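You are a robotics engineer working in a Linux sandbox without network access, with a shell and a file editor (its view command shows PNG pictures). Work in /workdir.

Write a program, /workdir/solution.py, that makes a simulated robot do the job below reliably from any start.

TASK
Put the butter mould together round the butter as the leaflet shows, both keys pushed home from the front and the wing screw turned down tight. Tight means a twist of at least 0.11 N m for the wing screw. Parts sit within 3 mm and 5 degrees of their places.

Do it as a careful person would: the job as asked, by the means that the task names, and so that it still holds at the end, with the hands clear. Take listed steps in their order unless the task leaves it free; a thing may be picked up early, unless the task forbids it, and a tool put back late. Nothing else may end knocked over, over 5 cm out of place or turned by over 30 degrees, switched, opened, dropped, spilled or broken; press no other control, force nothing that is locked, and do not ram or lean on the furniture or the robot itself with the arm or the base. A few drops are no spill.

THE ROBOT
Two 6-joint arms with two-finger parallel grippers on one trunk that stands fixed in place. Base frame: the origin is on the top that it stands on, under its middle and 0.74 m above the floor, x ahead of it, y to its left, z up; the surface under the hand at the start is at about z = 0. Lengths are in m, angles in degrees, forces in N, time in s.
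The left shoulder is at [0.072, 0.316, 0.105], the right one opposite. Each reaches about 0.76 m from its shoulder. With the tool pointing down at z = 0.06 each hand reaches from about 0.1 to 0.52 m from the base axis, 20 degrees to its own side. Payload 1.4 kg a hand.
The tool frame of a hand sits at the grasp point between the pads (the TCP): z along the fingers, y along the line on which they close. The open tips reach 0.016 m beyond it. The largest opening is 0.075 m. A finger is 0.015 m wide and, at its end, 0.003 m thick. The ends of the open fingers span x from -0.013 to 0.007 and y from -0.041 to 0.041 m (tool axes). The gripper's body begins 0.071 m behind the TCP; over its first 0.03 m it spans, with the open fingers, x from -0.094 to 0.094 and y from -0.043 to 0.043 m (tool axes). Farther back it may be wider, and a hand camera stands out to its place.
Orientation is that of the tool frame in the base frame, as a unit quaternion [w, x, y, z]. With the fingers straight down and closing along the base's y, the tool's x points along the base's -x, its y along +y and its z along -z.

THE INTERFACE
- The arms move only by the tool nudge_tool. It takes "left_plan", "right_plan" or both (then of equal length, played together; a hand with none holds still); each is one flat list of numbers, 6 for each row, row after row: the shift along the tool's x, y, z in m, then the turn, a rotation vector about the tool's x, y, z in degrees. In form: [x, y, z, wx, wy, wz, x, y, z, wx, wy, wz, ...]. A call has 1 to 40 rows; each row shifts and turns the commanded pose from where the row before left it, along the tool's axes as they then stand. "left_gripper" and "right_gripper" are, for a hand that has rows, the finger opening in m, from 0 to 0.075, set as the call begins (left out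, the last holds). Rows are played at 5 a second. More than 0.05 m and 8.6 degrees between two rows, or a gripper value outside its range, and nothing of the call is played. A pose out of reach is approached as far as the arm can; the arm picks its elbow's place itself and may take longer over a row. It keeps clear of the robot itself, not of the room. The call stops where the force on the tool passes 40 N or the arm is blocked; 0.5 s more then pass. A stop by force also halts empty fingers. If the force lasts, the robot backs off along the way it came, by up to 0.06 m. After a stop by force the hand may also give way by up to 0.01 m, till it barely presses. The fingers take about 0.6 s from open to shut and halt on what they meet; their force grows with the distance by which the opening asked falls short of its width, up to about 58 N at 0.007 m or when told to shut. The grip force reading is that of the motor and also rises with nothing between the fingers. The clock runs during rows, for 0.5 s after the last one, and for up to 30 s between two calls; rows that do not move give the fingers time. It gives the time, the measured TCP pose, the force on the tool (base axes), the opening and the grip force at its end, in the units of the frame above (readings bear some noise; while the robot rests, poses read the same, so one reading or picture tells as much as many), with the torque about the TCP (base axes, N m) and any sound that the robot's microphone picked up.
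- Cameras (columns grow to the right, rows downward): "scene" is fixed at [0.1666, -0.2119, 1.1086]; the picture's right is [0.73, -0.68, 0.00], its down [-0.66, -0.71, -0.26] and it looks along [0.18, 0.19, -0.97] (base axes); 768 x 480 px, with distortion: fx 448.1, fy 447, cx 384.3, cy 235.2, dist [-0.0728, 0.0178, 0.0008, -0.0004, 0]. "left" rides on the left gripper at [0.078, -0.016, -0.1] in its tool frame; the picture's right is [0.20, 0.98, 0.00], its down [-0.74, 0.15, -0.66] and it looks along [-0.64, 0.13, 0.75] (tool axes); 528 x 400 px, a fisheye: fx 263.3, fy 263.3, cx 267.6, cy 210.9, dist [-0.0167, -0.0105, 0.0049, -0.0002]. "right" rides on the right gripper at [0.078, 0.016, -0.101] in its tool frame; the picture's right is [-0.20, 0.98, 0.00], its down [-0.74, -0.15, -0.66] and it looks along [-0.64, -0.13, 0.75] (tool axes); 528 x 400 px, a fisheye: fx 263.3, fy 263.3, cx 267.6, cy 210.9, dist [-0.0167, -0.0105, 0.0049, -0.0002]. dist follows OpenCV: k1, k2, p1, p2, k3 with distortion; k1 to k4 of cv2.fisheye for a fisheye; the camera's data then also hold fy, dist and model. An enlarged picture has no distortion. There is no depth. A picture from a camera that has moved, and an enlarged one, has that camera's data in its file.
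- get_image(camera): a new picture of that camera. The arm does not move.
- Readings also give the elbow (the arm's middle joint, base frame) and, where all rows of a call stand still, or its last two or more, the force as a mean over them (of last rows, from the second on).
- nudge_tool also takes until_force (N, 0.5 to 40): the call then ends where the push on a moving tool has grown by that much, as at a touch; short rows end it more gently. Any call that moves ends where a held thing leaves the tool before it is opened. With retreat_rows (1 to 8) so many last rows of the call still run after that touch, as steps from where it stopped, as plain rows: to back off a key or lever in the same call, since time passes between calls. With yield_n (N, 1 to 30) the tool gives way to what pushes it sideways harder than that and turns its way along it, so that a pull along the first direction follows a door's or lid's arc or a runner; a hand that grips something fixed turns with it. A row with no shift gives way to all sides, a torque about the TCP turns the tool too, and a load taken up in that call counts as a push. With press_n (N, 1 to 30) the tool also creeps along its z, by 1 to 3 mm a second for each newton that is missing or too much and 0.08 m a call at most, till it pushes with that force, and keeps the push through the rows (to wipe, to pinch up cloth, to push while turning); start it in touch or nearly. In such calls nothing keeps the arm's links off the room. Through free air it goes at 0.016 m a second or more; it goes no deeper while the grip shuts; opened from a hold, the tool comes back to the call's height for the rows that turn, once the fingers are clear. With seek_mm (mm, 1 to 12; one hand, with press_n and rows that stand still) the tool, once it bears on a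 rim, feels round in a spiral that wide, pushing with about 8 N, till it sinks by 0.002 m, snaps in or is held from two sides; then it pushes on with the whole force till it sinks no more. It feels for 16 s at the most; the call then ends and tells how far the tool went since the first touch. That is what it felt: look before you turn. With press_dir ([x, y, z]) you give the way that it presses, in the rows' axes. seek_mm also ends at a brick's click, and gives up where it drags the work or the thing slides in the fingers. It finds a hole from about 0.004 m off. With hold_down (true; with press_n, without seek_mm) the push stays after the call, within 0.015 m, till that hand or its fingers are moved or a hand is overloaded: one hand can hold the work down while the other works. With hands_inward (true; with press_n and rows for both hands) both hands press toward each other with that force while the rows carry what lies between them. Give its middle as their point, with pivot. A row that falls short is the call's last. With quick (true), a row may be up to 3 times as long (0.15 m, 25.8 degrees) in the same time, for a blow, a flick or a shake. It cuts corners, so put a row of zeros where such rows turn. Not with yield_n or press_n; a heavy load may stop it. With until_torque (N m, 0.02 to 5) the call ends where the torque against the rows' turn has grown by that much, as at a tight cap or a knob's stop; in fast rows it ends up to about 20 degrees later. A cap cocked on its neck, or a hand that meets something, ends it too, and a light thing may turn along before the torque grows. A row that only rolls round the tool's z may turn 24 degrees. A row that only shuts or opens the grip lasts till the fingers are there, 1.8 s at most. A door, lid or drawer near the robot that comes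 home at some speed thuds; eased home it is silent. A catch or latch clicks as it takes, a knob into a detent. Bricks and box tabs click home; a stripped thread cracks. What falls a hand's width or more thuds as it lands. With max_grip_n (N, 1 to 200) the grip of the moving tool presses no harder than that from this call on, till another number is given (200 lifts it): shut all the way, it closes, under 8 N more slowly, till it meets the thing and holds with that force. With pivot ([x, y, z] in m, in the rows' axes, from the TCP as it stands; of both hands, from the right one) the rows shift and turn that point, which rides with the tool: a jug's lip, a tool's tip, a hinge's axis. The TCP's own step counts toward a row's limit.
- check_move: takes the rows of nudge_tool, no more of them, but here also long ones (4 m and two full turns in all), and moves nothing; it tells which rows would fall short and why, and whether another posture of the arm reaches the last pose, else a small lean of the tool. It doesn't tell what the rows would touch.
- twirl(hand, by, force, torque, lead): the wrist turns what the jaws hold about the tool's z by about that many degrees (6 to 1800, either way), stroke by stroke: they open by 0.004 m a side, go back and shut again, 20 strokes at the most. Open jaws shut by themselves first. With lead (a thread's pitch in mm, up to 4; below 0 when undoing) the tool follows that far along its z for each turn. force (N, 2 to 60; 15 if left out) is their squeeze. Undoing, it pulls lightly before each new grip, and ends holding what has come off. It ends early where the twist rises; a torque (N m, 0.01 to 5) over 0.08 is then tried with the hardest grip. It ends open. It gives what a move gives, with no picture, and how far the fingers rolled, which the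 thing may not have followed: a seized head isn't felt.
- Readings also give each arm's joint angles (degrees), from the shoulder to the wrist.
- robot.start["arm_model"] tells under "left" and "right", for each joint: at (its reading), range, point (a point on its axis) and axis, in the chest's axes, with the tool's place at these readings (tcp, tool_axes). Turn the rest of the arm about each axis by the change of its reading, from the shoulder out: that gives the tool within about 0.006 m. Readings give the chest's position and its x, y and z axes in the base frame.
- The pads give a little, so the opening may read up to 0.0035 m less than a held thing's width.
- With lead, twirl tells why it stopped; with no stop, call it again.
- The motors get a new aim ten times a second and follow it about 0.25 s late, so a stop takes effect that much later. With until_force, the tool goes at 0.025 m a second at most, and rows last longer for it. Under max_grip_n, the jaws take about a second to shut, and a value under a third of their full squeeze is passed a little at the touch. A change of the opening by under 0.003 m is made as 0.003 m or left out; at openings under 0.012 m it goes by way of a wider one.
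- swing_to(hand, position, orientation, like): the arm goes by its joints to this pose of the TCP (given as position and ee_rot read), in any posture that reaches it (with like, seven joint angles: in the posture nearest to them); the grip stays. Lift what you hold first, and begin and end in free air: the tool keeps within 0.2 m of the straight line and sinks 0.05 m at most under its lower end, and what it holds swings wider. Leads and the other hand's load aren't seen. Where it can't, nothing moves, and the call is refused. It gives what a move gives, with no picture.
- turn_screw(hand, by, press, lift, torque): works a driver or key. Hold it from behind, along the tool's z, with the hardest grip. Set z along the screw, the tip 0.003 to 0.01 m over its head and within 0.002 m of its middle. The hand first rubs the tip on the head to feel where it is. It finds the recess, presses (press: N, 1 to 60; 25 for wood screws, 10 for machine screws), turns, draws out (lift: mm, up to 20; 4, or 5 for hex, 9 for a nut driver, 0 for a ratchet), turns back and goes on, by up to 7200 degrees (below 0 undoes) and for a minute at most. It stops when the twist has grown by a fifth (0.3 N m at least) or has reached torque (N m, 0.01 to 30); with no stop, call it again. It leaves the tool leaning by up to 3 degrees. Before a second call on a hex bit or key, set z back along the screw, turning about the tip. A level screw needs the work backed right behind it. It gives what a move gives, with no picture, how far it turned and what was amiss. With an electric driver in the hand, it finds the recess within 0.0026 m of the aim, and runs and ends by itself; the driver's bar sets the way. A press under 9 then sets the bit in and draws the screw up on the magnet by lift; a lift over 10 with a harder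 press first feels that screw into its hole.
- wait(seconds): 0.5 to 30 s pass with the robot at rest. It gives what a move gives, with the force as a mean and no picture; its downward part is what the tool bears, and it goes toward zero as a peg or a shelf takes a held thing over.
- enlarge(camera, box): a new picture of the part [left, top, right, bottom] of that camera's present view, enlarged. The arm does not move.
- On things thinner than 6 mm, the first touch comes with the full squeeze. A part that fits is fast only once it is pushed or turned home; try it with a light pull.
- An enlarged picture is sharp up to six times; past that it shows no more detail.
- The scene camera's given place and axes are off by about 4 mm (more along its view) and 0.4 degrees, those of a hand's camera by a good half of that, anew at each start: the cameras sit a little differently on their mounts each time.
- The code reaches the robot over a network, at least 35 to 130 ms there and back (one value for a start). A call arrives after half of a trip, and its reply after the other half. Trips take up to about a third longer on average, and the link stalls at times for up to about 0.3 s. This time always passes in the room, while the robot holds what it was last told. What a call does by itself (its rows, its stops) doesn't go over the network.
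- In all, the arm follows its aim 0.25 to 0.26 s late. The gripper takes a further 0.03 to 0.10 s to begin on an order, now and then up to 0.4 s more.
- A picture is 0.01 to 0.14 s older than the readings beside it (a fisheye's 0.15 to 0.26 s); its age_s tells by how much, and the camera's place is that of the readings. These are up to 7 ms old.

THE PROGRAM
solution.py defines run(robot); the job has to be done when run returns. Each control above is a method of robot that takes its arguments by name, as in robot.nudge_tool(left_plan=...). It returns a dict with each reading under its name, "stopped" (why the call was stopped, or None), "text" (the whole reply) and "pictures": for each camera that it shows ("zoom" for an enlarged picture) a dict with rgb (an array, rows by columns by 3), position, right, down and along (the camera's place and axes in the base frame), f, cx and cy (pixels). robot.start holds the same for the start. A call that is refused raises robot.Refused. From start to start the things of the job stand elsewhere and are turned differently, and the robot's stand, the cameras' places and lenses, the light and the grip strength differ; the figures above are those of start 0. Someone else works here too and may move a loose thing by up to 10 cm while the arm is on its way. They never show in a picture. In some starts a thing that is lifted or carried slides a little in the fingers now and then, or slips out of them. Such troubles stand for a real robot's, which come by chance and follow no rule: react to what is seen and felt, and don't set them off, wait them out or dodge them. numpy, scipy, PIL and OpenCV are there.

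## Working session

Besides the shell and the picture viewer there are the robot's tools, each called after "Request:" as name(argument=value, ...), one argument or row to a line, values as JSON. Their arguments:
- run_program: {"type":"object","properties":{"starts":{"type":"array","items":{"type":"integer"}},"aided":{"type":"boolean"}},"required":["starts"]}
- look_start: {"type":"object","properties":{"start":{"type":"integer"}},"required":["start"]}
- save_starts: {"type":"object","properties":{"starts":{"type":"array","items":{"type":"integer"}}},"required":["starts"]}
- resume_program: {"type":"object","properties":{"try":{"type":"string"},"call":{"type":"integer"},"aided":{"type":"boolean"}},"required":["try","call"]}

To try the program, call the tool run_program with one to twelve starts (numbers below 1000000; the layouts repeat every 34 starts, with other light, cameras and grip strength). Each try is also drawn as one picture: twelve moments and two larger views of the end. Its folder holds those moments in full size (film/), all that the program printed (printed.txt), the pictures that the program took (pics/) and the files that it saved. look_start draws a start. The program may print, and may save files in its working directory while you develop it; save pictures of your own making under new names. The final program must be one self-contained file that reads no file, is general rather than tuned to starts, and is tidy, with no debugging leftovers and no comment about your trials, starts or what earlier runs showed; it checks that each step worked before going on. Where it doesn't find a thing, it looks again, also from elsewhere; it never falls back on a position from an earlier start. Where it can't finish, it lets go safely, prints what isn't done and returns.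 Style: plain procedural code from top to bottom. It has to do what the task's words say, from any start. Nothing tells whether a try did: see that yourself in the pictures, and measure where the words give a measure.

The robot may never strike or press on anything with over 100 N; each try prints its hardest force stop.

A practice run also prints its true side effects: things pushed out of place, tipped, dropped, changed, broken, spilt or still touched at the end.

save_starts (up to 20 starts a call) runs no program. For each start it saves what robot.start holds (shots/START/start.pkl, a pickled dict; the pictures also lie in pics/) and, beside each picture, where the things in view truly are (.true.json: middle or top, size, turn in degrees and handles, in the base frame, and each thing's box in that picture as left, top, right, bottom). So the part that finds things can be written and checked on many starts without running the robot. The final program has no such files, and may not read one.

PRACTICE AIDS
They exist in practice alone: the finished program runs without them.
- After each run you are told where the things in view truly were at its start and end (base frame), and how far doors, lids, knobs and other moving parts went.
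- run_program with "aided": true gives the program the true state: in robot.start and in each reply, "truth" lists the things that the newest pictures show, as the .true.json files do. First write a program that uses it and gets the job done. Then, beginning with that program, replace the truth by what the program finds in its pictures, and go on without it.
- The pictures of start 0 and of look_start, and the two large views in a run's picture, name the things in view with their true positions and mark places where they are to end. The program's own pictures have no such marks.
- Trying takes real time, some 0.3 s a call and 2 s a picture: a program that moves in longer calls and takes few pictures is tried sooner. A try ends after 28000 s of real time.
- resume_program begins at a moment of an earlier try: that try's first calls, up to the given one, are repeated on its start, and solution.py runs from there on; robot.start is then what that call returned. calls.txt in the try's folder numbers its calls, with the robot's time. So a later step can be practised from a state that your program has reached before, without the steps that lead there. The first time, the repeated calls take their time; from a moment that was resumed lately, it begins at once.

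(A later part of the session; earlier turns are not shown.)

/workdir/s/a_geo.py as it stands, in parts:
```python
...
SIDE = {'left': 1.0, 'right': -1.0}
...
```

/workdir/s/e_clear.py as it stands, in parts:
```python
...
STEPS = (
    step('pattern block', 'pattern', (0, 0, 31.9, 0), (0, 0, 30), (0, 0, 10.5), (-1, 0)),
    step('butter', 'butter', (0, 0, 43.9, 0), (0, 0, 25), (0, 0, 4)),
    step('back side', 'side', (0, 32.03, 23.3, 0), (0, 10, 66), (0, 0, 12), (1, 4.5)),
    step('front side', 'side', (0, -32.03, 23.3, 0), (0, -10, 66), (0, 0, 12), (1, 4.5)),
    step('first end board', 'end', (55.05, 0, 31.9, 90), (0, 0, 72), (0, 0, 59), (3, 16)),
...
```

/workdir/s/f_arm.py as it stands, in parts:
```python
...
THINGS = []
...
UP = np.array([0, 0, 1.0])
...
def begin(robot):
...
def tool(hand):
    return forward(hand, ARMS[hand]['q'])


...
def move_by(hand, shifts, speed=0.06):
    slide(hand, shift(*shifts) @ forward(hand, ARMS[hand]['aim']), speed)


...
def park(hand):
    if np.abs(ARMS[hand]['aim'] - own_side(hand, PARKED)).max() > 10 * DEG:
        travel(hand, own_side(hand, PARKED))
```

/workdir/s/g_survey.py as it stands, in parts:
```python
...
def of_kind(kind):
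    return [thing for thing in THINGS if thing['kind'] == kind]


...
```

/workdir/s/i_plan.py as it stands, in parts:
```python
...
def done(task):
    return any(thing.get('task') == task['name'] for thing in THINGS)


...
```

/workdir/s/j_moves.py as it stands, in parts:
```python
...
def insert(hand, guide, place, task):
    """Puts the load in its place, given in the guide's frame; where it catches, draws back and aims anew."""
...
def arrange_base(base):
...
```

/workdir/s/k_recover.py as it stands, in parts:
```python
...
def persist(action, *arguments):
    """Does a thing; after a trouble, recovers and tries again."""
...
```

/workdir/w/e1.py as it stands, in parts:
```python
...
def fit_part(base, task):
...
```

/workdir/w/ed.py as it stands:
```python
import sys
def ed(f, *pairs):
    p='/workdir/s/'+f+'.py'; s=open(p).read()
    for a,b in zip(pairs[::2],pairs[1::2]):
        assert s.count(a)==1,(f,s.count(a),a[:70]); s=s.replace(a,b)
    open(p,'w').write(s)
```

```bash
cd /workdir; cat s/j_moves.py
```

```text
# ---------------------------------------------------------------- picking up and putting down

def check_sight(thing, least=0.55):
    if thing['match'] < least or thing['edges'] < 12:
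        (thing['on'] if 'on' in thing and thing['on']['match'] < 0.5 else thing)['lost'] = True
        raise Trouble(f"the {thing['kind']} is not where it was")


def shut(hand, width, force):
    """Shuts the fingers on something this wide."""
    for _ in range(4):
        before = ARMS[hand]['gap']
        set_fingers(hand, 0, force)
        if ARMS[hand]['gap'] < width + 0.001 or before - ARMS[hand]['gap'] < 0.0005:
            break
    if not width - 0.005 < ARMS[hand]['gap'] < width + 0.005:
        raise Trouble(f"the {hand} fingers shut to {ARMS[hand]['gap'] / MM:.0f} mm on a thing of {width / MM:.0f} mm")


def approach(hand, thing, grip, opening, above, loose=0.0):
    """Brings the open fingers round a thing, looking at it on the way down."""
    park(OTHER[hand])
    travel(hand, upright_enough(hand, shift(z=above + 0.05) @ thing['pose'] @ grip), UP, opening)
    look(hand, thing, True, loose)
    check_sight(thing)
    trim(hand)
    for _ in range(4):
        q = upright_enough(hand, shift(z=above) @ thing['pose'] @ grip)
        arrive(hand, q, UP)
        look(hand, thing, False, loose / 3)
        check_sight(thing)
        trim(hand)
        if norm((tool(hand) - thing['pose'] @ grip)[:3, 3] - above * UP) < 1.3 * MM:
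            break
    slide(hand, thing['pose'] @ grip, 0.03)


def draw_back(hand):
    """Draws a held key out of its tenon, if it is in one."""
    key = ARMS[hand]['load']
    if key and key['kind'] == 'key' and 0.125 < key['pose'][2, 3] < 0.14:
        move_by(hand, -0.045 * key['pose'][:3, 1], 0.02)


def pick(hand, part, grip):
    arm, kind = ARMS[hand], PARTS[part['kind']]
    top = apply(part['pose'], SHAPES[part['kind']]['corners'])[:, 2].max()
    approach(hand, part, grip, kind['opening'], top - (part['pose'] @ grip)[2, 3] + 0.023, 1.5 * ('on' in part or part['kind'] == 'butter'))
    shut(hand, kind['width'], kind['force'])
    carrier = part.pop('on', None)
    arm['load'] = part
    arm['held'] = arm['seat'] = turn('x', np.arcsin(grip[2, 1])) @ inv(grip)
    part.update(match=1.0, squeezed=arm['gap'] / kind['width'] if part['kind'] == 'butter' else 1)
    draw_back(hand)
    move_by(hand, 0.02 * UP, 0.03)
    move_by(hand, (0.075 if carrier else 0.04) * UP, 0.08)
    look(hand)
    check_sight(part, 0.45)


def load_to(hand, pose):
    """The pose of the tool that puts its load at this pose."""
    return pose @ inv(ARMS[hand]['held'])


def let_go(hand, rise=0.06):
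    arm = ARMS[hand]
    part = arm['load']
    part.update(pose=tool(hand) @ arm['held'], squeezed=1)
    arm['load'] = None
    set_fingers(hand, PARTS[part['kind']]['width'] + 0.008)
    move_by(hand, 0.02 * UP, 0.03)
    move_by(hand, (rise - 0.02) * UP, 0.08)


def set_down(hand, pose):
    """Sets the load down at a free spot."""
    part = ARMS[hand]['load']
    under = [thing for thing in standing() if distance(WALLS[thing['kind']] @ inv(thing['pose']), pose[:3, 3] - 2 * MM * UP) < 0]
    travel(hand, upright_enough(hand, load_to(hand, shift(z=0.035) @ pose)), UP)
    if under:
        root = group_of(under[0])[0]
        relative = inv(root['pose']) @ pose
        look(hand, root, True)
        pose = root['pose'] @ relative
    else:
        look(hand)
    trim(hand)
    arrive(hand, upright_enough(hand, load_to(hand, shift(z=0.012) @ pose)), UP)
    slide(hand, load_to(hand, shift(z=-0.002 if under else -0.004) @ pose), 0.015)
    let_go(hand)
    part['pose'] = pose


def empty_hands():
    """Sets down whatever a hand holds."""
    for hand, arm in ARMS.items():
        if arm['load']:
            set_down(hand, spot_for_load(hand))


def relay(part, onward, keep_out=()):
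    hand, grip, pose = choose_relay(part, onward, keep_out)
    pick(hand, part, grip)
    set_down(hand, pose)


# ---------------------------------------------------------------- putting a part in its place

def align(hand, guide, place, away, tolerance, looking=True):
    """Moves the load till the pictures, else the readings, show it at this place, given in the guide's frame; the way in counts less."""
    part = ARMS[hand]['load']
    for _ in range(6):
        arrive(hand, upright_enough(hand, load_to(hand, guide['pose'] @ place)), guide['pose'][:3, :3] @ away)
        if looking:
            look(hand, guide)
            check_sight(guide, 0.45)
            check_sight(part, 0.4)
        trim(hand)
        if norm(load_miss(hand, guide, place) * (1 - 0.8 * np.abs(away))).max() < tolerance:
            return


def load_miss(hand, guide, place):
    """How far each corner of the load is from this place, in the guide's axes."""
    return misplacement(ARMS[hand]['load']['kind'], tool(hand) @ ARMS[hand]['held'], guide['pose'] @ place) @ place[:3, :3].T


def feed(hand, guide, place, start, end, bear):
    """Slides the load from one shift off its place to the other, a little at a time, till it is held up."""
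    way, length = guide['pose'][:3, :3] @ unit(end - start), norm(end - start)
    for share in np.linspace(0, 1, int(length / 0.009) + 2)[1:]:
        offset = start + share * (end - start) - np.interp(share, (0.45, 0.75), (bear, 0)) * UP
        slide(hand, load_to(hand, guide['pose'] @ shift(*offset) @ place), 0.012)
        if (forward(hand, ARMS[hand]['aim']) - tool(hand))[:3, 3] @ way > 0.004 + 2 * bear:
            return


def let_go_height(hand, pose, task):
    """How far above this pose the load has to be let go for the fingers to keep clear."""
    heights = np.linspace(*task['let_go'], 14)
    balls = releasing_balls(hand, task['kind'])
    spare = distance(obstacles(standing()), apply(load_to(hand, shift(z=heights) @ pose), balls[:, :3])) - balls[:, 3]
    return heights[np.argmax(np.r_[spare.min(1)[:-1] > 2.5 * MM, True])]


def insert(hand, guide, place, task):
    """Puts the load in its place, given in the guide's frame; where it catches, draws back and aims anew."""
    rng = np.random.default_rng(0)
    hover, near, away = task['hover'], task['near'], unit(np.sign(task['hover']))
    way_out = np.eye(3)[np.abs(near).argmax()] * np.sign(near)
    beside = task['beside'] * SIDE[hand] * (place @ inv(ARMS[hand]['held']))[:3, 1]
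    park(OTHER[hand])
    over = guide['pose'] @ shift(*hover + beside) @ place
    for rise in (0.17 - over[2, 3], 0) if over[2, 3] < 0.13 else (0,):
        travel(hand, upright_enough(hand, load_to(hand, shift(z=rise) @ guide['pose'] @ shift(*hover + beside) @ place)), UP)
        look(hand, guide, True)
        check_sight(guide, 0.45)
    trim(hand)
    align(hand, guide, shift(*hover + beside) @ place, UP, 3 * MM)
    slide(hand, load_to(hand, guide['pose'] @ shift(*near + beside + (hover - near) * (0.4, 0.4, 0.15)) @ place))
    for attempt in range(6):
        aside = np.cross(way_out, rng.normal(size=3)) * 0.3 * MM * attempt
        if task['beside']:
            align(hand, guide, shift(*near + beside) @ place, away, 1.2 * MM)
        align(hand, guide, shift(*near + aside) @ place, away, 0.6 * MM, not task['beside'])
        height = let_go_height(hand, guide['pose'] @ place, task)
        feed(hand, guide, place, way_out * (near @ way_out) + aside, way_out * height + aside, task['bear'])
        if (load_miss(hand, guide, place) @ way_out).max() < height + 0.012:
            look(hand, guide)
            if (load_miss(hand, guide, place) @ way_out).max() < max(height, 0) + 0.0025:
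                return
        slide(hand, load_to(hand, guide['pose'] @ shift(*near) @ place), 0.03)
    raise Trouble(f"the {task['name']} does not go in")


def seated(hand, part, base, task):
    """Whether a picture shows the part in its place."""
    look(hand, part, False, 2.0)
    check_sight(part, 0.45)
    miss = min((misplacement(part['kind'], part['pose'], base['pose'] @ place) for place in task['places']), key=lambda miss: norm(miss).max())
    return norm(miss).max() < 0.005 and (part['kind'] != 'key' or abs(miss[:, 1].mean()) < 0.002)


def fetch(part, base, task):
    """Gets the part into a hand that can put it in its place, by way of free spots if need be."""
    for hand, arm in ARMS.items():
        if arm['load'] is part and placing_merits(hand, part, base, task, inv(arm['held'])[None]).max() > 0:
            return hand
    empty_hands()
    for _ in range(4):
        onward = onward_merits(part, base, task)
        choice = choose_grip(part, onward)
        if choice:
            pick(choice[0], part, choice[1])
            return choice[0]
        relay(part, onward)
    raise Trouble(f"no grip takes the {task['name']} to its place")


def next_part(base, task):
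    """Of two like parts the one in hand comes first, then one that is already on the base, then one that can go there straight."""
    parts = unplaced(task['kind'])
    return max(parts, key=lambda part: (any(arm['load'] is part for arm in ARMS.values()), part.get('on') is base,
                                        choose_grip(part, onward_merits(part, base, task)) is not None))


def fit_part(base, task):
    part = next_part(base, task)
    hand = fetch(part, base, task)
    merit = placing_merits(hand, part, base, task, inv(ARMS[hand]['held'])[None])[:, 0]
    if part['kind'] == 'screw':
        start_screw(hand, base, task, merit > min(0, merit.max() - 1e-6))
    else:
        place = task['places'][merit.argmax()]
        insert(hand, base, place, task)
        let_go(hand)
        part.update(on=base, pose=base['pose'] @ place)
        if not seated(hand, part, base, task):
            raise Trouble(f"the {task['name']} does not sit in its place")
        part['pose'] = base['pose'] @ place
    part['task'] = task['name']


# ---------------------------------------------------------------- the wing screw

PITCH = 0.002
FREE_TWISTS = [0.09]


def helix(hand, bar, T, angles):
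    """The postures that turn the tool from this pose clockwise about the bar's hole, as far as the joints allow."""
    q = joints_for(hand, bar['pose'] @ shift(z=-PITCH * angles / (2 * np.pi)) @ turn('z', -angles) @ inv(bar['pose']) @ T)
    return q[np.cumprod(room(hand, q) > 1.2 * DEG) > 0]


def start_screw(hand, base, task, usable):
    """Sets the screw into the bar's hole, turned so that the same grip can give it its first part of a turn."""
    arm, bar, places = ARMS[hand], of_kind('bar')[0], base['pose'] @ task['places'][usable]
    screw, angles = arm['load'], np.arange(0, 100, 5) * DEG

    def first_turn(T):
        q = helix(hand, bar, T, angles)
        return q[np.cumprod(clearance(hand, q, balls_of(hand)[:len(gripper_balls(hand, 0))], obstacles(standing())) > 3 * MM) > 0]

    place = max(places, key=lambda place: len(first_turn(load_to(hand, place))) + joint_room(hand, [load_to(hand, shift(*task['near']) @ place)]) / (2 * DEG))
    insert(hand, bar, inv(bar['pose']) @ place, task)
    play(hand, [arm['aim'], *first_turn(forward(hand, arm['aim']))])
    let_go(hand)
    screw['on'] = base
    look(hand, screw, False, 2.0)
    check_sight(screw, 0.45)
    if screw_height(screw, bar) > 0.014 or (screw['pose'][:3, 2] @ UP) < np.cos(8 * DEG):
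        raise Trouble('the wing screw has not taken')


def screw_height(screw, bar):
    """How high the screw's tip is over the bar's underside."""
    return (inv(bar['pose']) @ screw['pose'])[2, 3]


def stroke(hand, bar, sweep):
    """Turns the gripped screw by this angle, in small strides once the twist rises; True when it stands against its stop."""
    q = helix(hand, bar, forward(hand, ARMS[hand]['aim']), np.arange(0, sweep, 2 * DEG))
    k, twist = 0, 0.0
    while k < len(q) - 1 and twist < 0.33:
        k = min(k + (1 if twist > 0.07 else 6), len(q) - 1)
        reading = play(hand, [q[k]])[hand + '_wrist_torque'][2]
        twist = reading - np.median(FREE_TWISTS)
        FREE_TWISTS.append(reading)
    return twist >= 0.33


def tighten(base):
    """Turns the screw down by half turns, taking the wing anew for each, till it is tight."""
    screw, bar = of_kind('screw')[0], of_kind('bar')[0]
    hand = max(SIDE, key=lambda hand: turning_room(hand, bar['pose']))
    arm, at = ARMS[hand], None
    for _ in range(20):
        middle = turning_poses(hand, bar['pose'], 0.0)
        start = wrap(2 * (yaw_of(screw['pose']) + np.pi / 2 - yaw_of(middle) - 15 * DEG)) / 2 + 15 * DEG
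        screw['pose'] = bar['pose'] @ shift(z=screw_height(screw, bar)) @ turn('z', yaw_of(screw['pose']) - yaw_of(bar['pose']))
        if at is None:
            approach(hand, screw, inv(screw['pose']) @ turning_poses(hand, bar['pose'], start), 0.072, 0.045, 1.0)
        else:
            back = upright_enough(hand, turning_poses(hand, bar['pose'], np.linspace(at, start, 24)))
            play(hand, [*back, back[-1]])
            look(hand, screw, True, 1.0)
            check_sight(screw, 0.45)
            slide(hand, turning_poses(hand, bar['pose'], start))
        shut(hand, PARTS['screw']['width'], 200)
        held = inv(tool(hand)) @ screw['pose']
        tight = stroke(hand, bar, start + 91 * DEG)
        screw['pose'], at = tool(hand) @ held, wrap(yaw_of(tool(hand)) - yaw_of(middle))
        set_fingers(hand, 0.072)
        if tight:
            move_by(hand, 0.05 * UP)
            look(hand, screw, True, 1.0)
            check_sight(screw, 0.45)
            if screw_height(screw, bar) > -0.002:
                raise Trouble('the wing screw binds before it is down')
            return
    raise Trouble('the wing screw does not get tight')


# ---------------------------------------------------------------- sliding the base to where the hands can work on it

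def drag(hand, base, grip, way):
    """Takes the base by a post and slides it through these poses."""
    arm = ARMS[hand]
    approach(hand, base, grip, 0.075, 0.085)
    shut(hand, 0.0317 if abs(grip[1, 1]) > 0.5 else 0.0239, 200)
    held = inv(tool(hand)) @ base['pose']
    q = upright_enough(hand, shift(z=0.001) @ np.array(way) @ grip)
    q[1:-1] = (q[:-2] + 2 * q[1:-1] + q[2:]) / 4
    play(hand, paced(hand, [arm['aim'], *q[1:]], 0.06))
    for _ in range(2):
        trim(hand, 8 * DEG)
        play(hand, [arm['aim']] * 2)
    arm.update(sag=np.zeros(6), pull=np.zeros(6))
    play(hand, [arm['q']] * 2)
    base['pose'] = level(tool(hand) @ held)
    set_fingers(hand, 0.075)
    move_by(hand, 0.1 * UP, 0.08)
    look(hand, base, True)
    check_sight(base)


def arrange_base(base):
    for _ in range(10):
        way = plan_base(base)
        if not way:
            return
        empty_hands()
        part = in_the_way(base, way)
        if part:
            relay(part, np.ones((2, len(PARTS[part['kind']]['grips']))), [dict(kind='base', pose=pose) for pose, _ in way])
        else:
            first = way[0][1]
            count = next((k for k, (_, grip) in enumerate(way) if grip != first), len(way))
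            drag(list(SIDE)[first // 8], base, POST_GRIPS[first % 8], [pose for pose, _ in way[:count]])
```

```bash
cd /workdir; cat s/k_recover.py s/y_run.py s/z_log.py; tail -3 solution.py
```

```text
# ---------------------------------------------------------------- looking again, and recovering from trouble

WANTED = {'base': 1, 'rack': 1, 'pattern': 1, 'butter': 1, 'press': 1, 'bar': 1, 'key': 2, 'screw': 1}


def viewpoint(target, views):
    """A hand and a clear posture whose camera looks down at the target, from another side than these views."""
    rng, options = np.random.default_rng(len(views)), []
    for hand, arm in ARMS.items():
        q = rng.uniform(np.array([-100, -45, -45, 30, -45, -105]) * DEG, np.array([100, 50, 40, 83, 45, 105]) * DEG, (20000, 6))
        eye = forward(hand, q) @ arm['mount']
        seen, at = apply(inv(eye), target[None])[:, 0], eye[:, :3, 3]
        cost = 3 * norm(unit(seen) - (0, -0.35, 0.94)) + 4 * np.abs(norm(seen) - 0.33) + 1.5 * (1 - unit(at - target)[:, 2]) + 0.15 * np.abs(q - arm['aim']).max(1)
        cost += sum(np.exp(-norm(at - view['pose'][:3, 3]) / 0.08) for view in views) + 2 * bool(arm['load'])
        best = np.argsort(cost)[:150]
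        best = best[clearance(hand, q[best], balls_of(hand), obstacles(standing()), 0.15) > 0.03]
        options += [(cost[k], hand, q[k]) for k in best[:1]]
    if not options:
        raise Trouble('there is no clear place to look from')
    return min(options, key=lambda option: option[0])[1:]


def search(kind, scene, around=None, attitudes=(UPRIGHT,)):
    """Looks for a thing round a spot and then all over the table, till two pictures agree; gives the thing or None, and the pictures."""
    targets = [] if around is None else [(np.r_[around, 0], np.r_[around, 0.2])] * 4
    views, sightings = [], []
    targets += [(np.array([x, y, 0]), None) for y in (0.45, 0.15, -0.15, -0.45) for x in (0.2, 0.48)]
    while targets and len(views) < 18:
        target, near = targets.pop(0)
        hand, q = viewpoint(target, views)
        park(OTHER[hand])
        travel(hand, q, UP)
        views.append(picture(hand))
        thing = spot(kind, views[-1:], scene, attitudes, near)
        if thing:
            same = [other for other in sightings if norm(middle_of(other) - middle_of(thing)) < 0.03]
            if same:
                return max(same + [thing], key=lambda thing: thing['match']), views
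            sightings.append(thing)
            targets.insert(0, (middle_of(thing), np.r_[middle_of(thing)[:2], 0.06]))
    return None, views


def refind(thing):
    """Finds a thing that has been moved or dropped, with all that stands on it."""
    thing.pop('on', None)
    group, kind = group_of(thing), thing['kind']
    members = [inv(thing['pose']) @ member['pose'] for member in group]
    if len(group) > 1:
        kind = 'group'
        SHAPES[kind] = shape('wood', [pr for member, T in zip(group, members) for pr in placed(SHAPES[member['kind']]['prisms'], T)])
    scene = [other for other in THINGS if not any(other is member for member in group)]
    found, _ = search(kind, scene, thing['pose'][:2, 3], ATTITUDES.get(kind, (UPRIGHT,)))
    if not found:
        raise Trouble(f"the {thing['kind']} cannot be found")
    if thing['kind'] == 'base' and found['pose'][:3, 0] @ thing['pose'][:3, 0] < 0:
        found['pose'] = found['pose'] @ turn('z', np.pi)
    for member, T in zip(group, members):
        member['pose'] = found['pose'] @ T
    thing['sited'] = False


def find_missing():
    """Searches for each thing that the survey did not show."""
    for kind, count in WANTED.items():
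        while len(of_kind(kind)) < count:
            thing, views = search('full rack' if kind == 'rack' else kind, THINGS, None, ATTITUDES.get(kind, (UPRIGHT,)))
            if not thing:
                raise Trouble(f'the {kind} cannot be found')
            take_in(thing, views)


def recover():
    """Gets the hands clear and finds what is lost."""
    for hand, arm in ARMS.items():
        part = arm['load']
        if part and arm['gap'] < PARTS[part['kind']]['width'] - 0.007:
            part.update(lost=True, pose=shift(*tool(hand)[:2, 3]), squeezed=1)
            arm['load'] = None
        if part and arm['load']:
            part.pop('lost', None)
        if tool(hand)[2, 3] < 0.19:
            if not arm['load']:
                set_fingers(hand, min(0.075, arm['gap'] + 0.012))
            draw_back(hand)
            move_by(hand, (0.2 - tool(hand)[2, 3]) * UP)
    for thing in THINGS:
        if thing.get('lost'):
            refind(thing)
            del thing['lost']


def persist(action, *arguments):
    """Does a thing; after a trouble, recovers and tries again."""
    for attempt in range(6):
        try:
            if attempt:
                recover()
            return action(*arguments)
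        except (Trouble, ROBOT['robot'].Refused) as trouble:
            last = trouble
    raise Trouble(str(last))


def do_step(base, task):
    if not base.get('sited') and not done(STEPS[7]):
        arrange_base(base)
        base['sited'] = True
    fit_part(base, task)


def finish():
    base = of_kind('base')[0]
    for task in STEPS:
        if not done(task):
            persist(do_step, base, task)
    persist(tighten, base)
    for hand in SIDE:
        persist(park, hand)


def run(robot):
    begin(robot)
    survey()
    persist(find_missing)
    finish()


# dev only: records every call for offline replay, traces the main functions
import pickle as _pickle, time as _time, traceback as _tb, copy as _copy, os as _os
_trace = open('trace.txt', 'w')
_L = {'grip': np.eye(4)}
def _say(*a):
    print(f"{len(_L['r'].log) - 1:4d}", *a, file=_trace, flush=True)
def _fmt(P): return f"({P[0,3]*1e3:.1f},{P[1,3]*1e3:.1f},{P[2,3]*1e3:.1f},{yaw_of(P)/DEG:.1f})"
def _state():
    return _copy.deepcopy((ARMS, THINGS))
class _Logged:
    def __init__(self, robot):
        self._robot, self.start, self.Refused, self.log = robot, robot.start, robot.Refused, [('start', {}, self._pack(robot.start), 0)]
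        self.t0 = _time.time()
    def _pack(self, r):
        r = dict(r)
        r['pictures'] = {k: dict(v, rgb=cv2.imencode('.jpg', v['rgb'], [1, 97])[1]) for k, v in (r.get('pictures') or {}).items()}
        return r
    def __getattr__(self, name):
        def call(**kw):
            try:
                r = getattr(self._robot, name)(**kw)
            except self.Refused as e:
                self.log.append((name, kw, str(e), _time.time() - self.t0)); _say('REFUSED', name, e); raise
            self.log.append((name, kw, self._pack(r), _time.time() - self.t0))
            if r.get('stopped'): _say('STOPPED', r['stopped'])
            if r.get('sound') or r.get('sounds'): _say('SOUND', r.get('sound') or r.get('sounds'))
            return r
        return call
_states = []
def _wrap(name, before=None, after=None):
    f = globals()[name]
    def g(*a, **k):
        if before: before(*a, **k)
        try:
            r = f(*a, **k)
        except Trouble as e:
            if not getattr(e, 'told', 0): _say('TROUBLE', name, e); e.told = 1
            raise
        if after: after(r, *a, **k)
        return r
    globals()[name] = g
def _look_before(hand, subject=None, *a, **k):
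    _L['before'] = (len(_L['r'].log), _state(), [t is subject for t in THINGS].index(True) if subject else None, hand, a, k); _L['tool'] = inv(tool(hand)) @ subject['pose'] if subject else None
def _look_after(views, hand, subject=None, *a, **k):
    _states.append(_L['before'] + (_state(),))
    arm = ARMS[hand]; o = f"  look {hand[0]}"
    if subject:
        d = (inv(tool(hand)) @ subject['pose'] @ inv(_L['tool']))
        at = apply(_L['tool'], SHAPES[subject['kind']]['body'].mean(0))
        o += f" {subject['kind']} m{subject['match']:.2f}/{subject['edges']} shift {np.round((apply(d, at) - at) / MM, 1)}"
    if arm['load']:
        o += f" | load m{arm['load']['match']:.2f}/{arm['load']['edges']}"
        if 'goal' in _L and subject:
            d = step_of(inv(subject['pose'] @ _L['goal']) @ arm['load']['pose']); o += f" off {np.round(d[:3] / MM, 1)} {np.round(d[3:] / DEG, 1)}"
        else: d = step_of(_L['grip'] @ arm['held']); o += f" slip {np.round(d[:3] / MM, 1)} {np.round(d[3:] / DEG, 1)}"
    elif subject and 'on' in subject and subject['on']['kind'] == 'base':
        o += ' at ' + _fmt(inv(subject['on']['pose']) @ subject['pose'])
    _say(o)
def _pick(hand, part, grip):
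    _L['grip'] = grip; _L.pop('goal', None)
    _say('pick', hand, part['kind'], _fmt(part['pose']), 'grip', np.round(grip[:3, 3] / MM), 'tilt', round(np.arcsin(grip[2, 0]) / DEG), 'lean', round(np.arcsin(grip[2, 1]) / DEG))
_wrap('look', _look_before, _look_after)
_wrap('pick', _pick)
_wrap('measure_mount', None, lambda r, hand: _say('mount', step_of(ARMS[hand]['mount'] @ inv(ARMS[hand]['given_mount'])) * np.r_[[1e3] * 3, [1 / DEG] * 3]))
_wrap('survey', None, lambda r: _say('survey', *[t['kind'] + _fmt(t['pose']) + f"{t.get('match', 0):.2f}" for t in THINGS], ARMS['left']['usual'] / DEG, ARMS['right']['usual'] / DEG))
_wrap('drag', lambda hand, base, grip, way: _say('drag', hand, _fmt(way[0]), '->', _fmt(way[-1])), lambda r, hand, base, *a: _say('  base at', _fmt(base['pose'])))
_wrap('set_down', lambda hand, pose: _say('set_down', _fmt(pose)))
_wrap('insert', lambda hand, guide, place, task: (_L.update(goal=place), _say('insert', task['name'])))
_wrap('feed', None, lambda r, hand, *a: _say('  feed', np.round((forward(hand, ARMS[hand]['aim']) - tool(hand))[:3, 3] / MM, 1)))
_wrap('shut', None, lambda r, hand, *a: _say('  gap', round(ARMS[hand]['gap'] / MM, 1)))
_wrap('route'); _wrap('play'); _wrap('fit_part'); _wrap('fetch'); _wrap('arrange_base'); _wrap('start_screw')
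def _mark(name):
    while name in _marks: name += '+'
    _say('STEP', name); snapshot(name)
_wrap('do_step', lambda base, task: _mark(task['name'])); _wrap('tighten', lambda base: _mark('tighten')); _wrap('recover', lambda: _mark('recover'))
_wrap('search', lambda kind, *a: _say('search', kind), lambda r, *a: _say('  found', r[0] and (_fmt(r[0]['pose']), round(r[0]['match'], 2)), len(r[1])))
_wrap('stroke', None, lambda r, *a: _say('  stroke', r, FREE_TWISTS[-4:]))
_wrap('lettering', None, lambda r, *a: _say('lettering', round(r, 3)))
_wrap('refind'); _wrap('find_missing')
_marks = {}
def snapshot(name): _marks[name] = (len(_L['r'].log) - 1 + _L.get('first', 0), _state())
def _resume(robot):
    (A, T), table = _pickle.load(open(_RESUME[0], 'rb'))[0][_RESUME[1]][1], _pickle.load(open(_RESUME[0], 'rb'))[1]
    _L['first'] = _pickle.load(open(_RESUME[0], 'rb'))[0][_RESUME[1]][0]
    ROBOT['robot'] = robot; THINGS[:] = T; TABLE.update(table)
    for h in SIDE: ARMS[h].clear(); ARMS[h].update(A[h])
    finish()
_RESUME = None
_run = run
def run(robot):
    np.set_printoptions(precision=2, suppress=True, linewidth=200)
    r = _L['r'] = _Logged(robot)
    try:
        (_resume if _RESUME else _run)(r)
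    except Exception as e:
        print('CRASH', repr(e), '|', ' > '.join(f'{f.name}:{f.lineno}' for f in _tb.extract_tb(e.__traceback__) if f.name != 'g'))
    finally:
        snapshot('end'); _pickle.dump((_marks, TABLE), open('marks.pkl', 'wb'))
        _pickle.dump(r.log, open('log.pkl', 'wb')); _pickle.dump((_states, TABLE), open('states.pkl', 'wb'))
        print('calls', len(r.log), 'real s', round(_time.time() - r.t0), 'cpu', round(_time.process_time()))
        _pickle.dump(r.log, open('log.pkl', 'wb')); _pickle.dump((_states, TABLE), open('states.pkl', 'wb'))
        print('calls', len(r.log), 'real s', round(_time.time() - r.t0), 'cpu', round(_time.process_time()))
_RESUME = ('/workdir/runs/024_start3/marks.pkl', 'screw')
```

Request:
resume_program(
  try="024_start3",
  call=507,
)

```text
start 3: the program ran to its end; ended at 973 s after 304 calls; force stops 0; side effects: none; picture: runs/028_start3/film.png
truly, at the start (base frame, m): mould base middle [0.427, 0.103, 0.078], turned -163.0 degrees; pattern block middle [0.514, -0.143, 0.006], turned -89.0 degrees; block of butter middle [0.339, -0.143, 0.021], turned 94.0 degrees; pressing block middle [0.441, -0.317, 0.017], turned 161.0 degrees; long side middle [0.452, 0.367, 0.037], turned -84.0 degrees; end board middle [0.372, 0.359, 0.033], turned -84.0 degrees; wooden key middle [0.182, -0.159, 0.009], turned -92.0 degrees; long side middle [0.491, 0.371, 0.037], turned -84.0 degrees; end board middle [0.412, 0.363, 0.033], turned -84.0 degrees; wooden key middle [0.318, -0.362, 0.009], turned 80.0 degrees; bridge bar middle [0.137, 0.028, 0.008], turned -69.0 degrees; wing screw middle [0.533, 0.376, 0.032], turned -84.0 degrees; drying block middle [0.453, 0.367, 0.01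], turned -84.0 degrees; butter slab middle [0.348, -0.097, 0.003], turned -88.0 degrees; leaflet middle [0.697, -0.275, 0.133], turned -91.0 degrees
truly, at the end (base frame, m): mould base middle [0.276, 0.142, 0.078], turned 109.0 degrees; block of butter middle [0.275, 0.142, 0.06], turned -71.0 degrees; pressing block middle [0.277, 0.143, 0.093], turned -71.0 degrees; long side middle [0.246, 0.132, 0.056], turned 109.0 degrees; end board middle [0.258, 0.194, 0.06], turned -161.0 degrees; wooden key middle [0.245, 0.238, 0.142], turned 109.0 degrees; end board middle [0.294, 0.09, 0.06], turned 19.0 degrees; wooden key middle [0.309, 0.048, 0.142], turned 109.0 degrees; bridge bar middle [0.276, 0.143, 0.125], turned -71.0 degrees; wing screw middle [0.276, 0.143, 0.138], turned -131.0 degrees; drying block middle [0.452, 0.367, 0.01], turned -84.0 degrees; butter slab middle [0.348, -0.097, 0.003], turned -88.0 degrees
calls 305 real s 707 cpu 6
```

```bash
cd /workdir; cat runs/028_start3/trace.txt | cut -c1-200; cat runs/028_start3/printed.txt | tail
```

```text
   0 STEP wing screw
   0 pick left screw (520.6,377.3,5.0,-84.2) grip [ 0.  0. 36.] tilt -16 lean 0
   4   look l screw m0.82/359 shift [-2.6  2.8 -2.4]
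   7   look l screw m0.83/385 shift [1.3 0.2 1. ]
  10   look l screw m0.82/382 shift [-0.1  0.4 -0.8]
  13   look l screw m0.83/388 shift [-0.1  0.2  0.1]
  15   gap 48.4
  19   look l | load m0.78/433 slip [-0.2 -1.5 -1.8] [1.1 0.1 0. ]
  19 insert wing screw
  22   look l bar m0.86/357 shift [-1.3  1.9 -2.6] | load m0.79/436 off [ 4.   0.8 24.2] [0.2 0.7 0.5]
  25   look l bar m0.86/344 shift [ 0.  -0.4 -0.3] | load m0.80/439 off [-1.1  0.6 26.9] [-0.3 -0.2 -0.1]
  29   look l bar m0.86/348 shift [ 0.1 -0.1 -0.3] | load m0.79/434 off [ 0.8 -0.1 14. ] [-0.2  0.1 -0.1]
  32   look l bar m0.87/340 shift [-0.  -0.3 -0.2] | load m0.79/435 off [ 0.1 -0.2 12.8] [0.2 0.1 0.2]
  34   feed [ 0.1  0.  -2.2]
  36   look l bar m0.85/345 shift [ 0.2  0.2 -0.5] | load m0.80/403 off [ 0.2 -0.4 -0.5] [-1.4 -0.1  0.3]
  42   look l screw m0.69/383 shift [0.2 2.2 0.8] at (-0.2,-0.3,121.3,24.4)
  42 STEP tighten
  45   look l screw m0.80/335 shift [ 1.6  0.  -1.8] at (-0.7,-0.0,121.3,24.8)
  48   look l screw m0.83/367 shift [ 0.5  1.2 -0.1] at (-0.7,-0.1,121.3,24.9)
  51   look l screw m0.84/366 shift [-0.2  0.2 -0.1] at (-0.6,-0.0,121.3,24.9)
  53   gap 47.6
  68   stroke False [0.11, 0.11, 0.08, 0.1]
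  72   look l screw m0.80/409 shift [-1.5  0.4  0.3] at (-0.5,-0.5,121.4,-144.6)
  74   gap 47.8
  89   stroke False [0.08, 0.1, 0.08, 0.1]
  93   look l screw m0.77/411 shift [-0.6  0.1  0.2] at (0.4,-0.6,120.5,35.0)
  95   gap 47.8
 110   stroke False [0.09, 0.04, 0.12, 0.08]
 114   look l screw m0.77/406 shift [-1.2 -0.1  1.1] at (-0.2,-0.5,119.8,-145.0)
 116   gap 47.8
 131   stroke False [0.11, 0.11, 0.1, 0.1]
 135   look l screw m0.78/402 shift [-0.7 -0.1  0.8] at (-0.2,-0.4,119.0,35.1)
 137   gap 48.0
 152   stroke False [0.12, 0.1, 0.12, 0.13]
 156   look l screw m0.79/405 shift [-0.7  0.   1. ] at (-0.3,-0.4,118.2,-144.5)
 158   gap 48.0
 173   stroke False [0.13, 0.05, 0.08, 0.07]
 177   look l screw m0.78/402 shift [-0.5  0.5  0.9] at (-0.0,-0.1,117.3,36.0)
 179   gap 48.2
 195   stroke False [0.06, 0.12, 0.12, 0.06]
 199   look l screw m0.78/401 shift [-1.   0.7  1.1] at (0.3,-0.2,116.2,-146.0)
 201   gap 48.2
 216   stroke False [0.05, 0.07, 0.08, 0.1]
 220   look l screw m0.77/405 shift [-0.9  0.9  0.2] at (0.4,-0.6,114.9,34.0)
 222   gap 48.6
 237   stroke False [0.11, 0.11, 0.09, 0.1]
 241   look l screw m0.78/399 shift [-1.1  0.7  0.5] at (0.4,-0.3,113.8,-145.8)
 243   gap 48.8
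 258   stroke False [0.05, 0.15, 0.1, 0.11]
 262   look l screw m0.79/401 shift [-0.1  0.4  0.7] at (-0.0,0.1,112.8,34.3)
 264   gap 48.8
 279   stroke False [0.08, 0.07, 0.1, 0.14]
 283   look l screw m0.78/398 shift [-1.   0.9  0.7] at (1.0,0.2,112.0,-145.7)
 285   gap 48.8
 299   stroke True [0.25, 0.24, 0.25, 0.55]
 303   look l screw m0.84/362 shift [-1.3  1.2  0.1] at (0.1,0.2,111.6,119.6)
calls 305 real s 707 cpu 6
```

View /workdir/runs/028_start3/film.png

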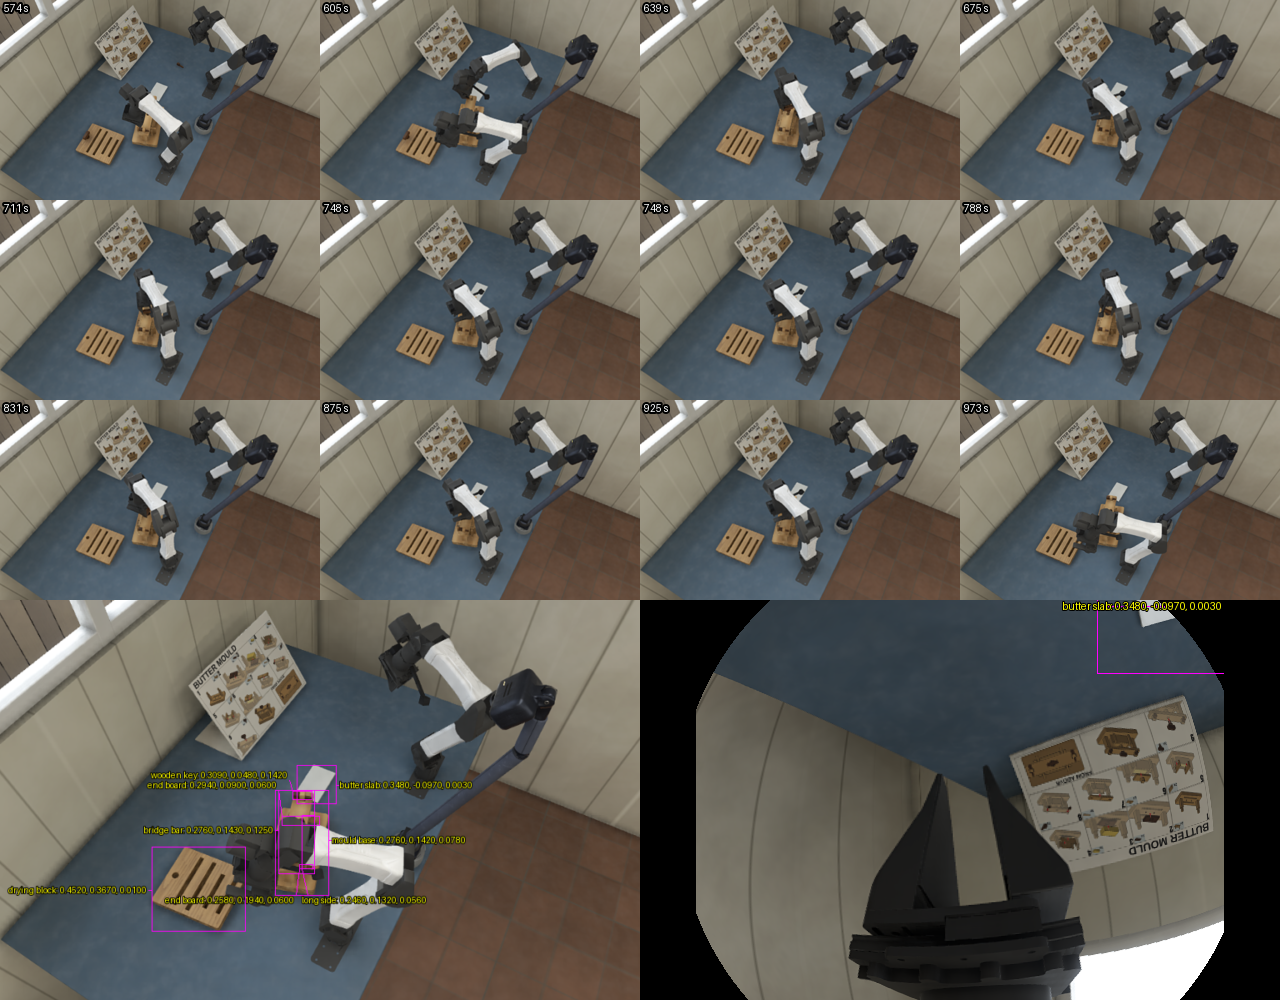

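```bash
cd /workdir
cat > s/y_run.py <<'E'


# ---------------------------------------------------------------- the job

def do_step(base, task):
    if not base.get('sited') and not done(STEPS[7]):
        arrange_base(base)
        base['sited'] = True
    fit_part(base, task)


def finish():
    base = of_kind('base')[0]
    for task in STEPS:
        if not done(task):
            persist(do_step, base, task)
    persist(tighten, base)
    base['tight'] = True


def withdraw():
    """Sets down what the hands hold and takes them clear of everything."""
    for thing in THINGS:
        thing.pop('lost', None)
    for action in (recover, empty_hands, lambda: park('left'), lambda: park('right')):
        try:
            persist(action)
        except Trouble as trouble:
            print('While withdrawing:', trouble)


def run(robot):
    begin(robot)
    try:
        persist(survey)
        persist(find_missing)
        finish()
    except Trouble as trouble:
        left = [task['name'] for task in STEPS if not done(task)] + ['tightening the wing screw']
        print(f"Stopped because {trouble}. Not done: {', '.join(left)}.")
    withdraw()
E
python3 - <<'E'
import sys; sys.path.insert(0,'w')
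from ed import ed
ed('g_survey', '''    """Looks over the table with both hands and notes the things on it."""
    for hand in SIDE:
        move_by(hand, 0.12 * UP, 0.15)
''','''    """Looks over the table with both hands and notes the things on it."""
    THINGS.clear()
    for hand in SIDE:
        move_by(hand, max(0.01, 0.23 - tool(hand)[2, 3]) * UP, 0.15)
''')
ed('y_run', "    base['tight'] = True\n", "")
ed('z_log', "    finish()\n_RESUME = None", "    try: finish()\n    except Trouble as e: print('GAVE UP', e)\n    withdraw()\n_RESUME = None")
E
./mk
```

```text
(no output)
```

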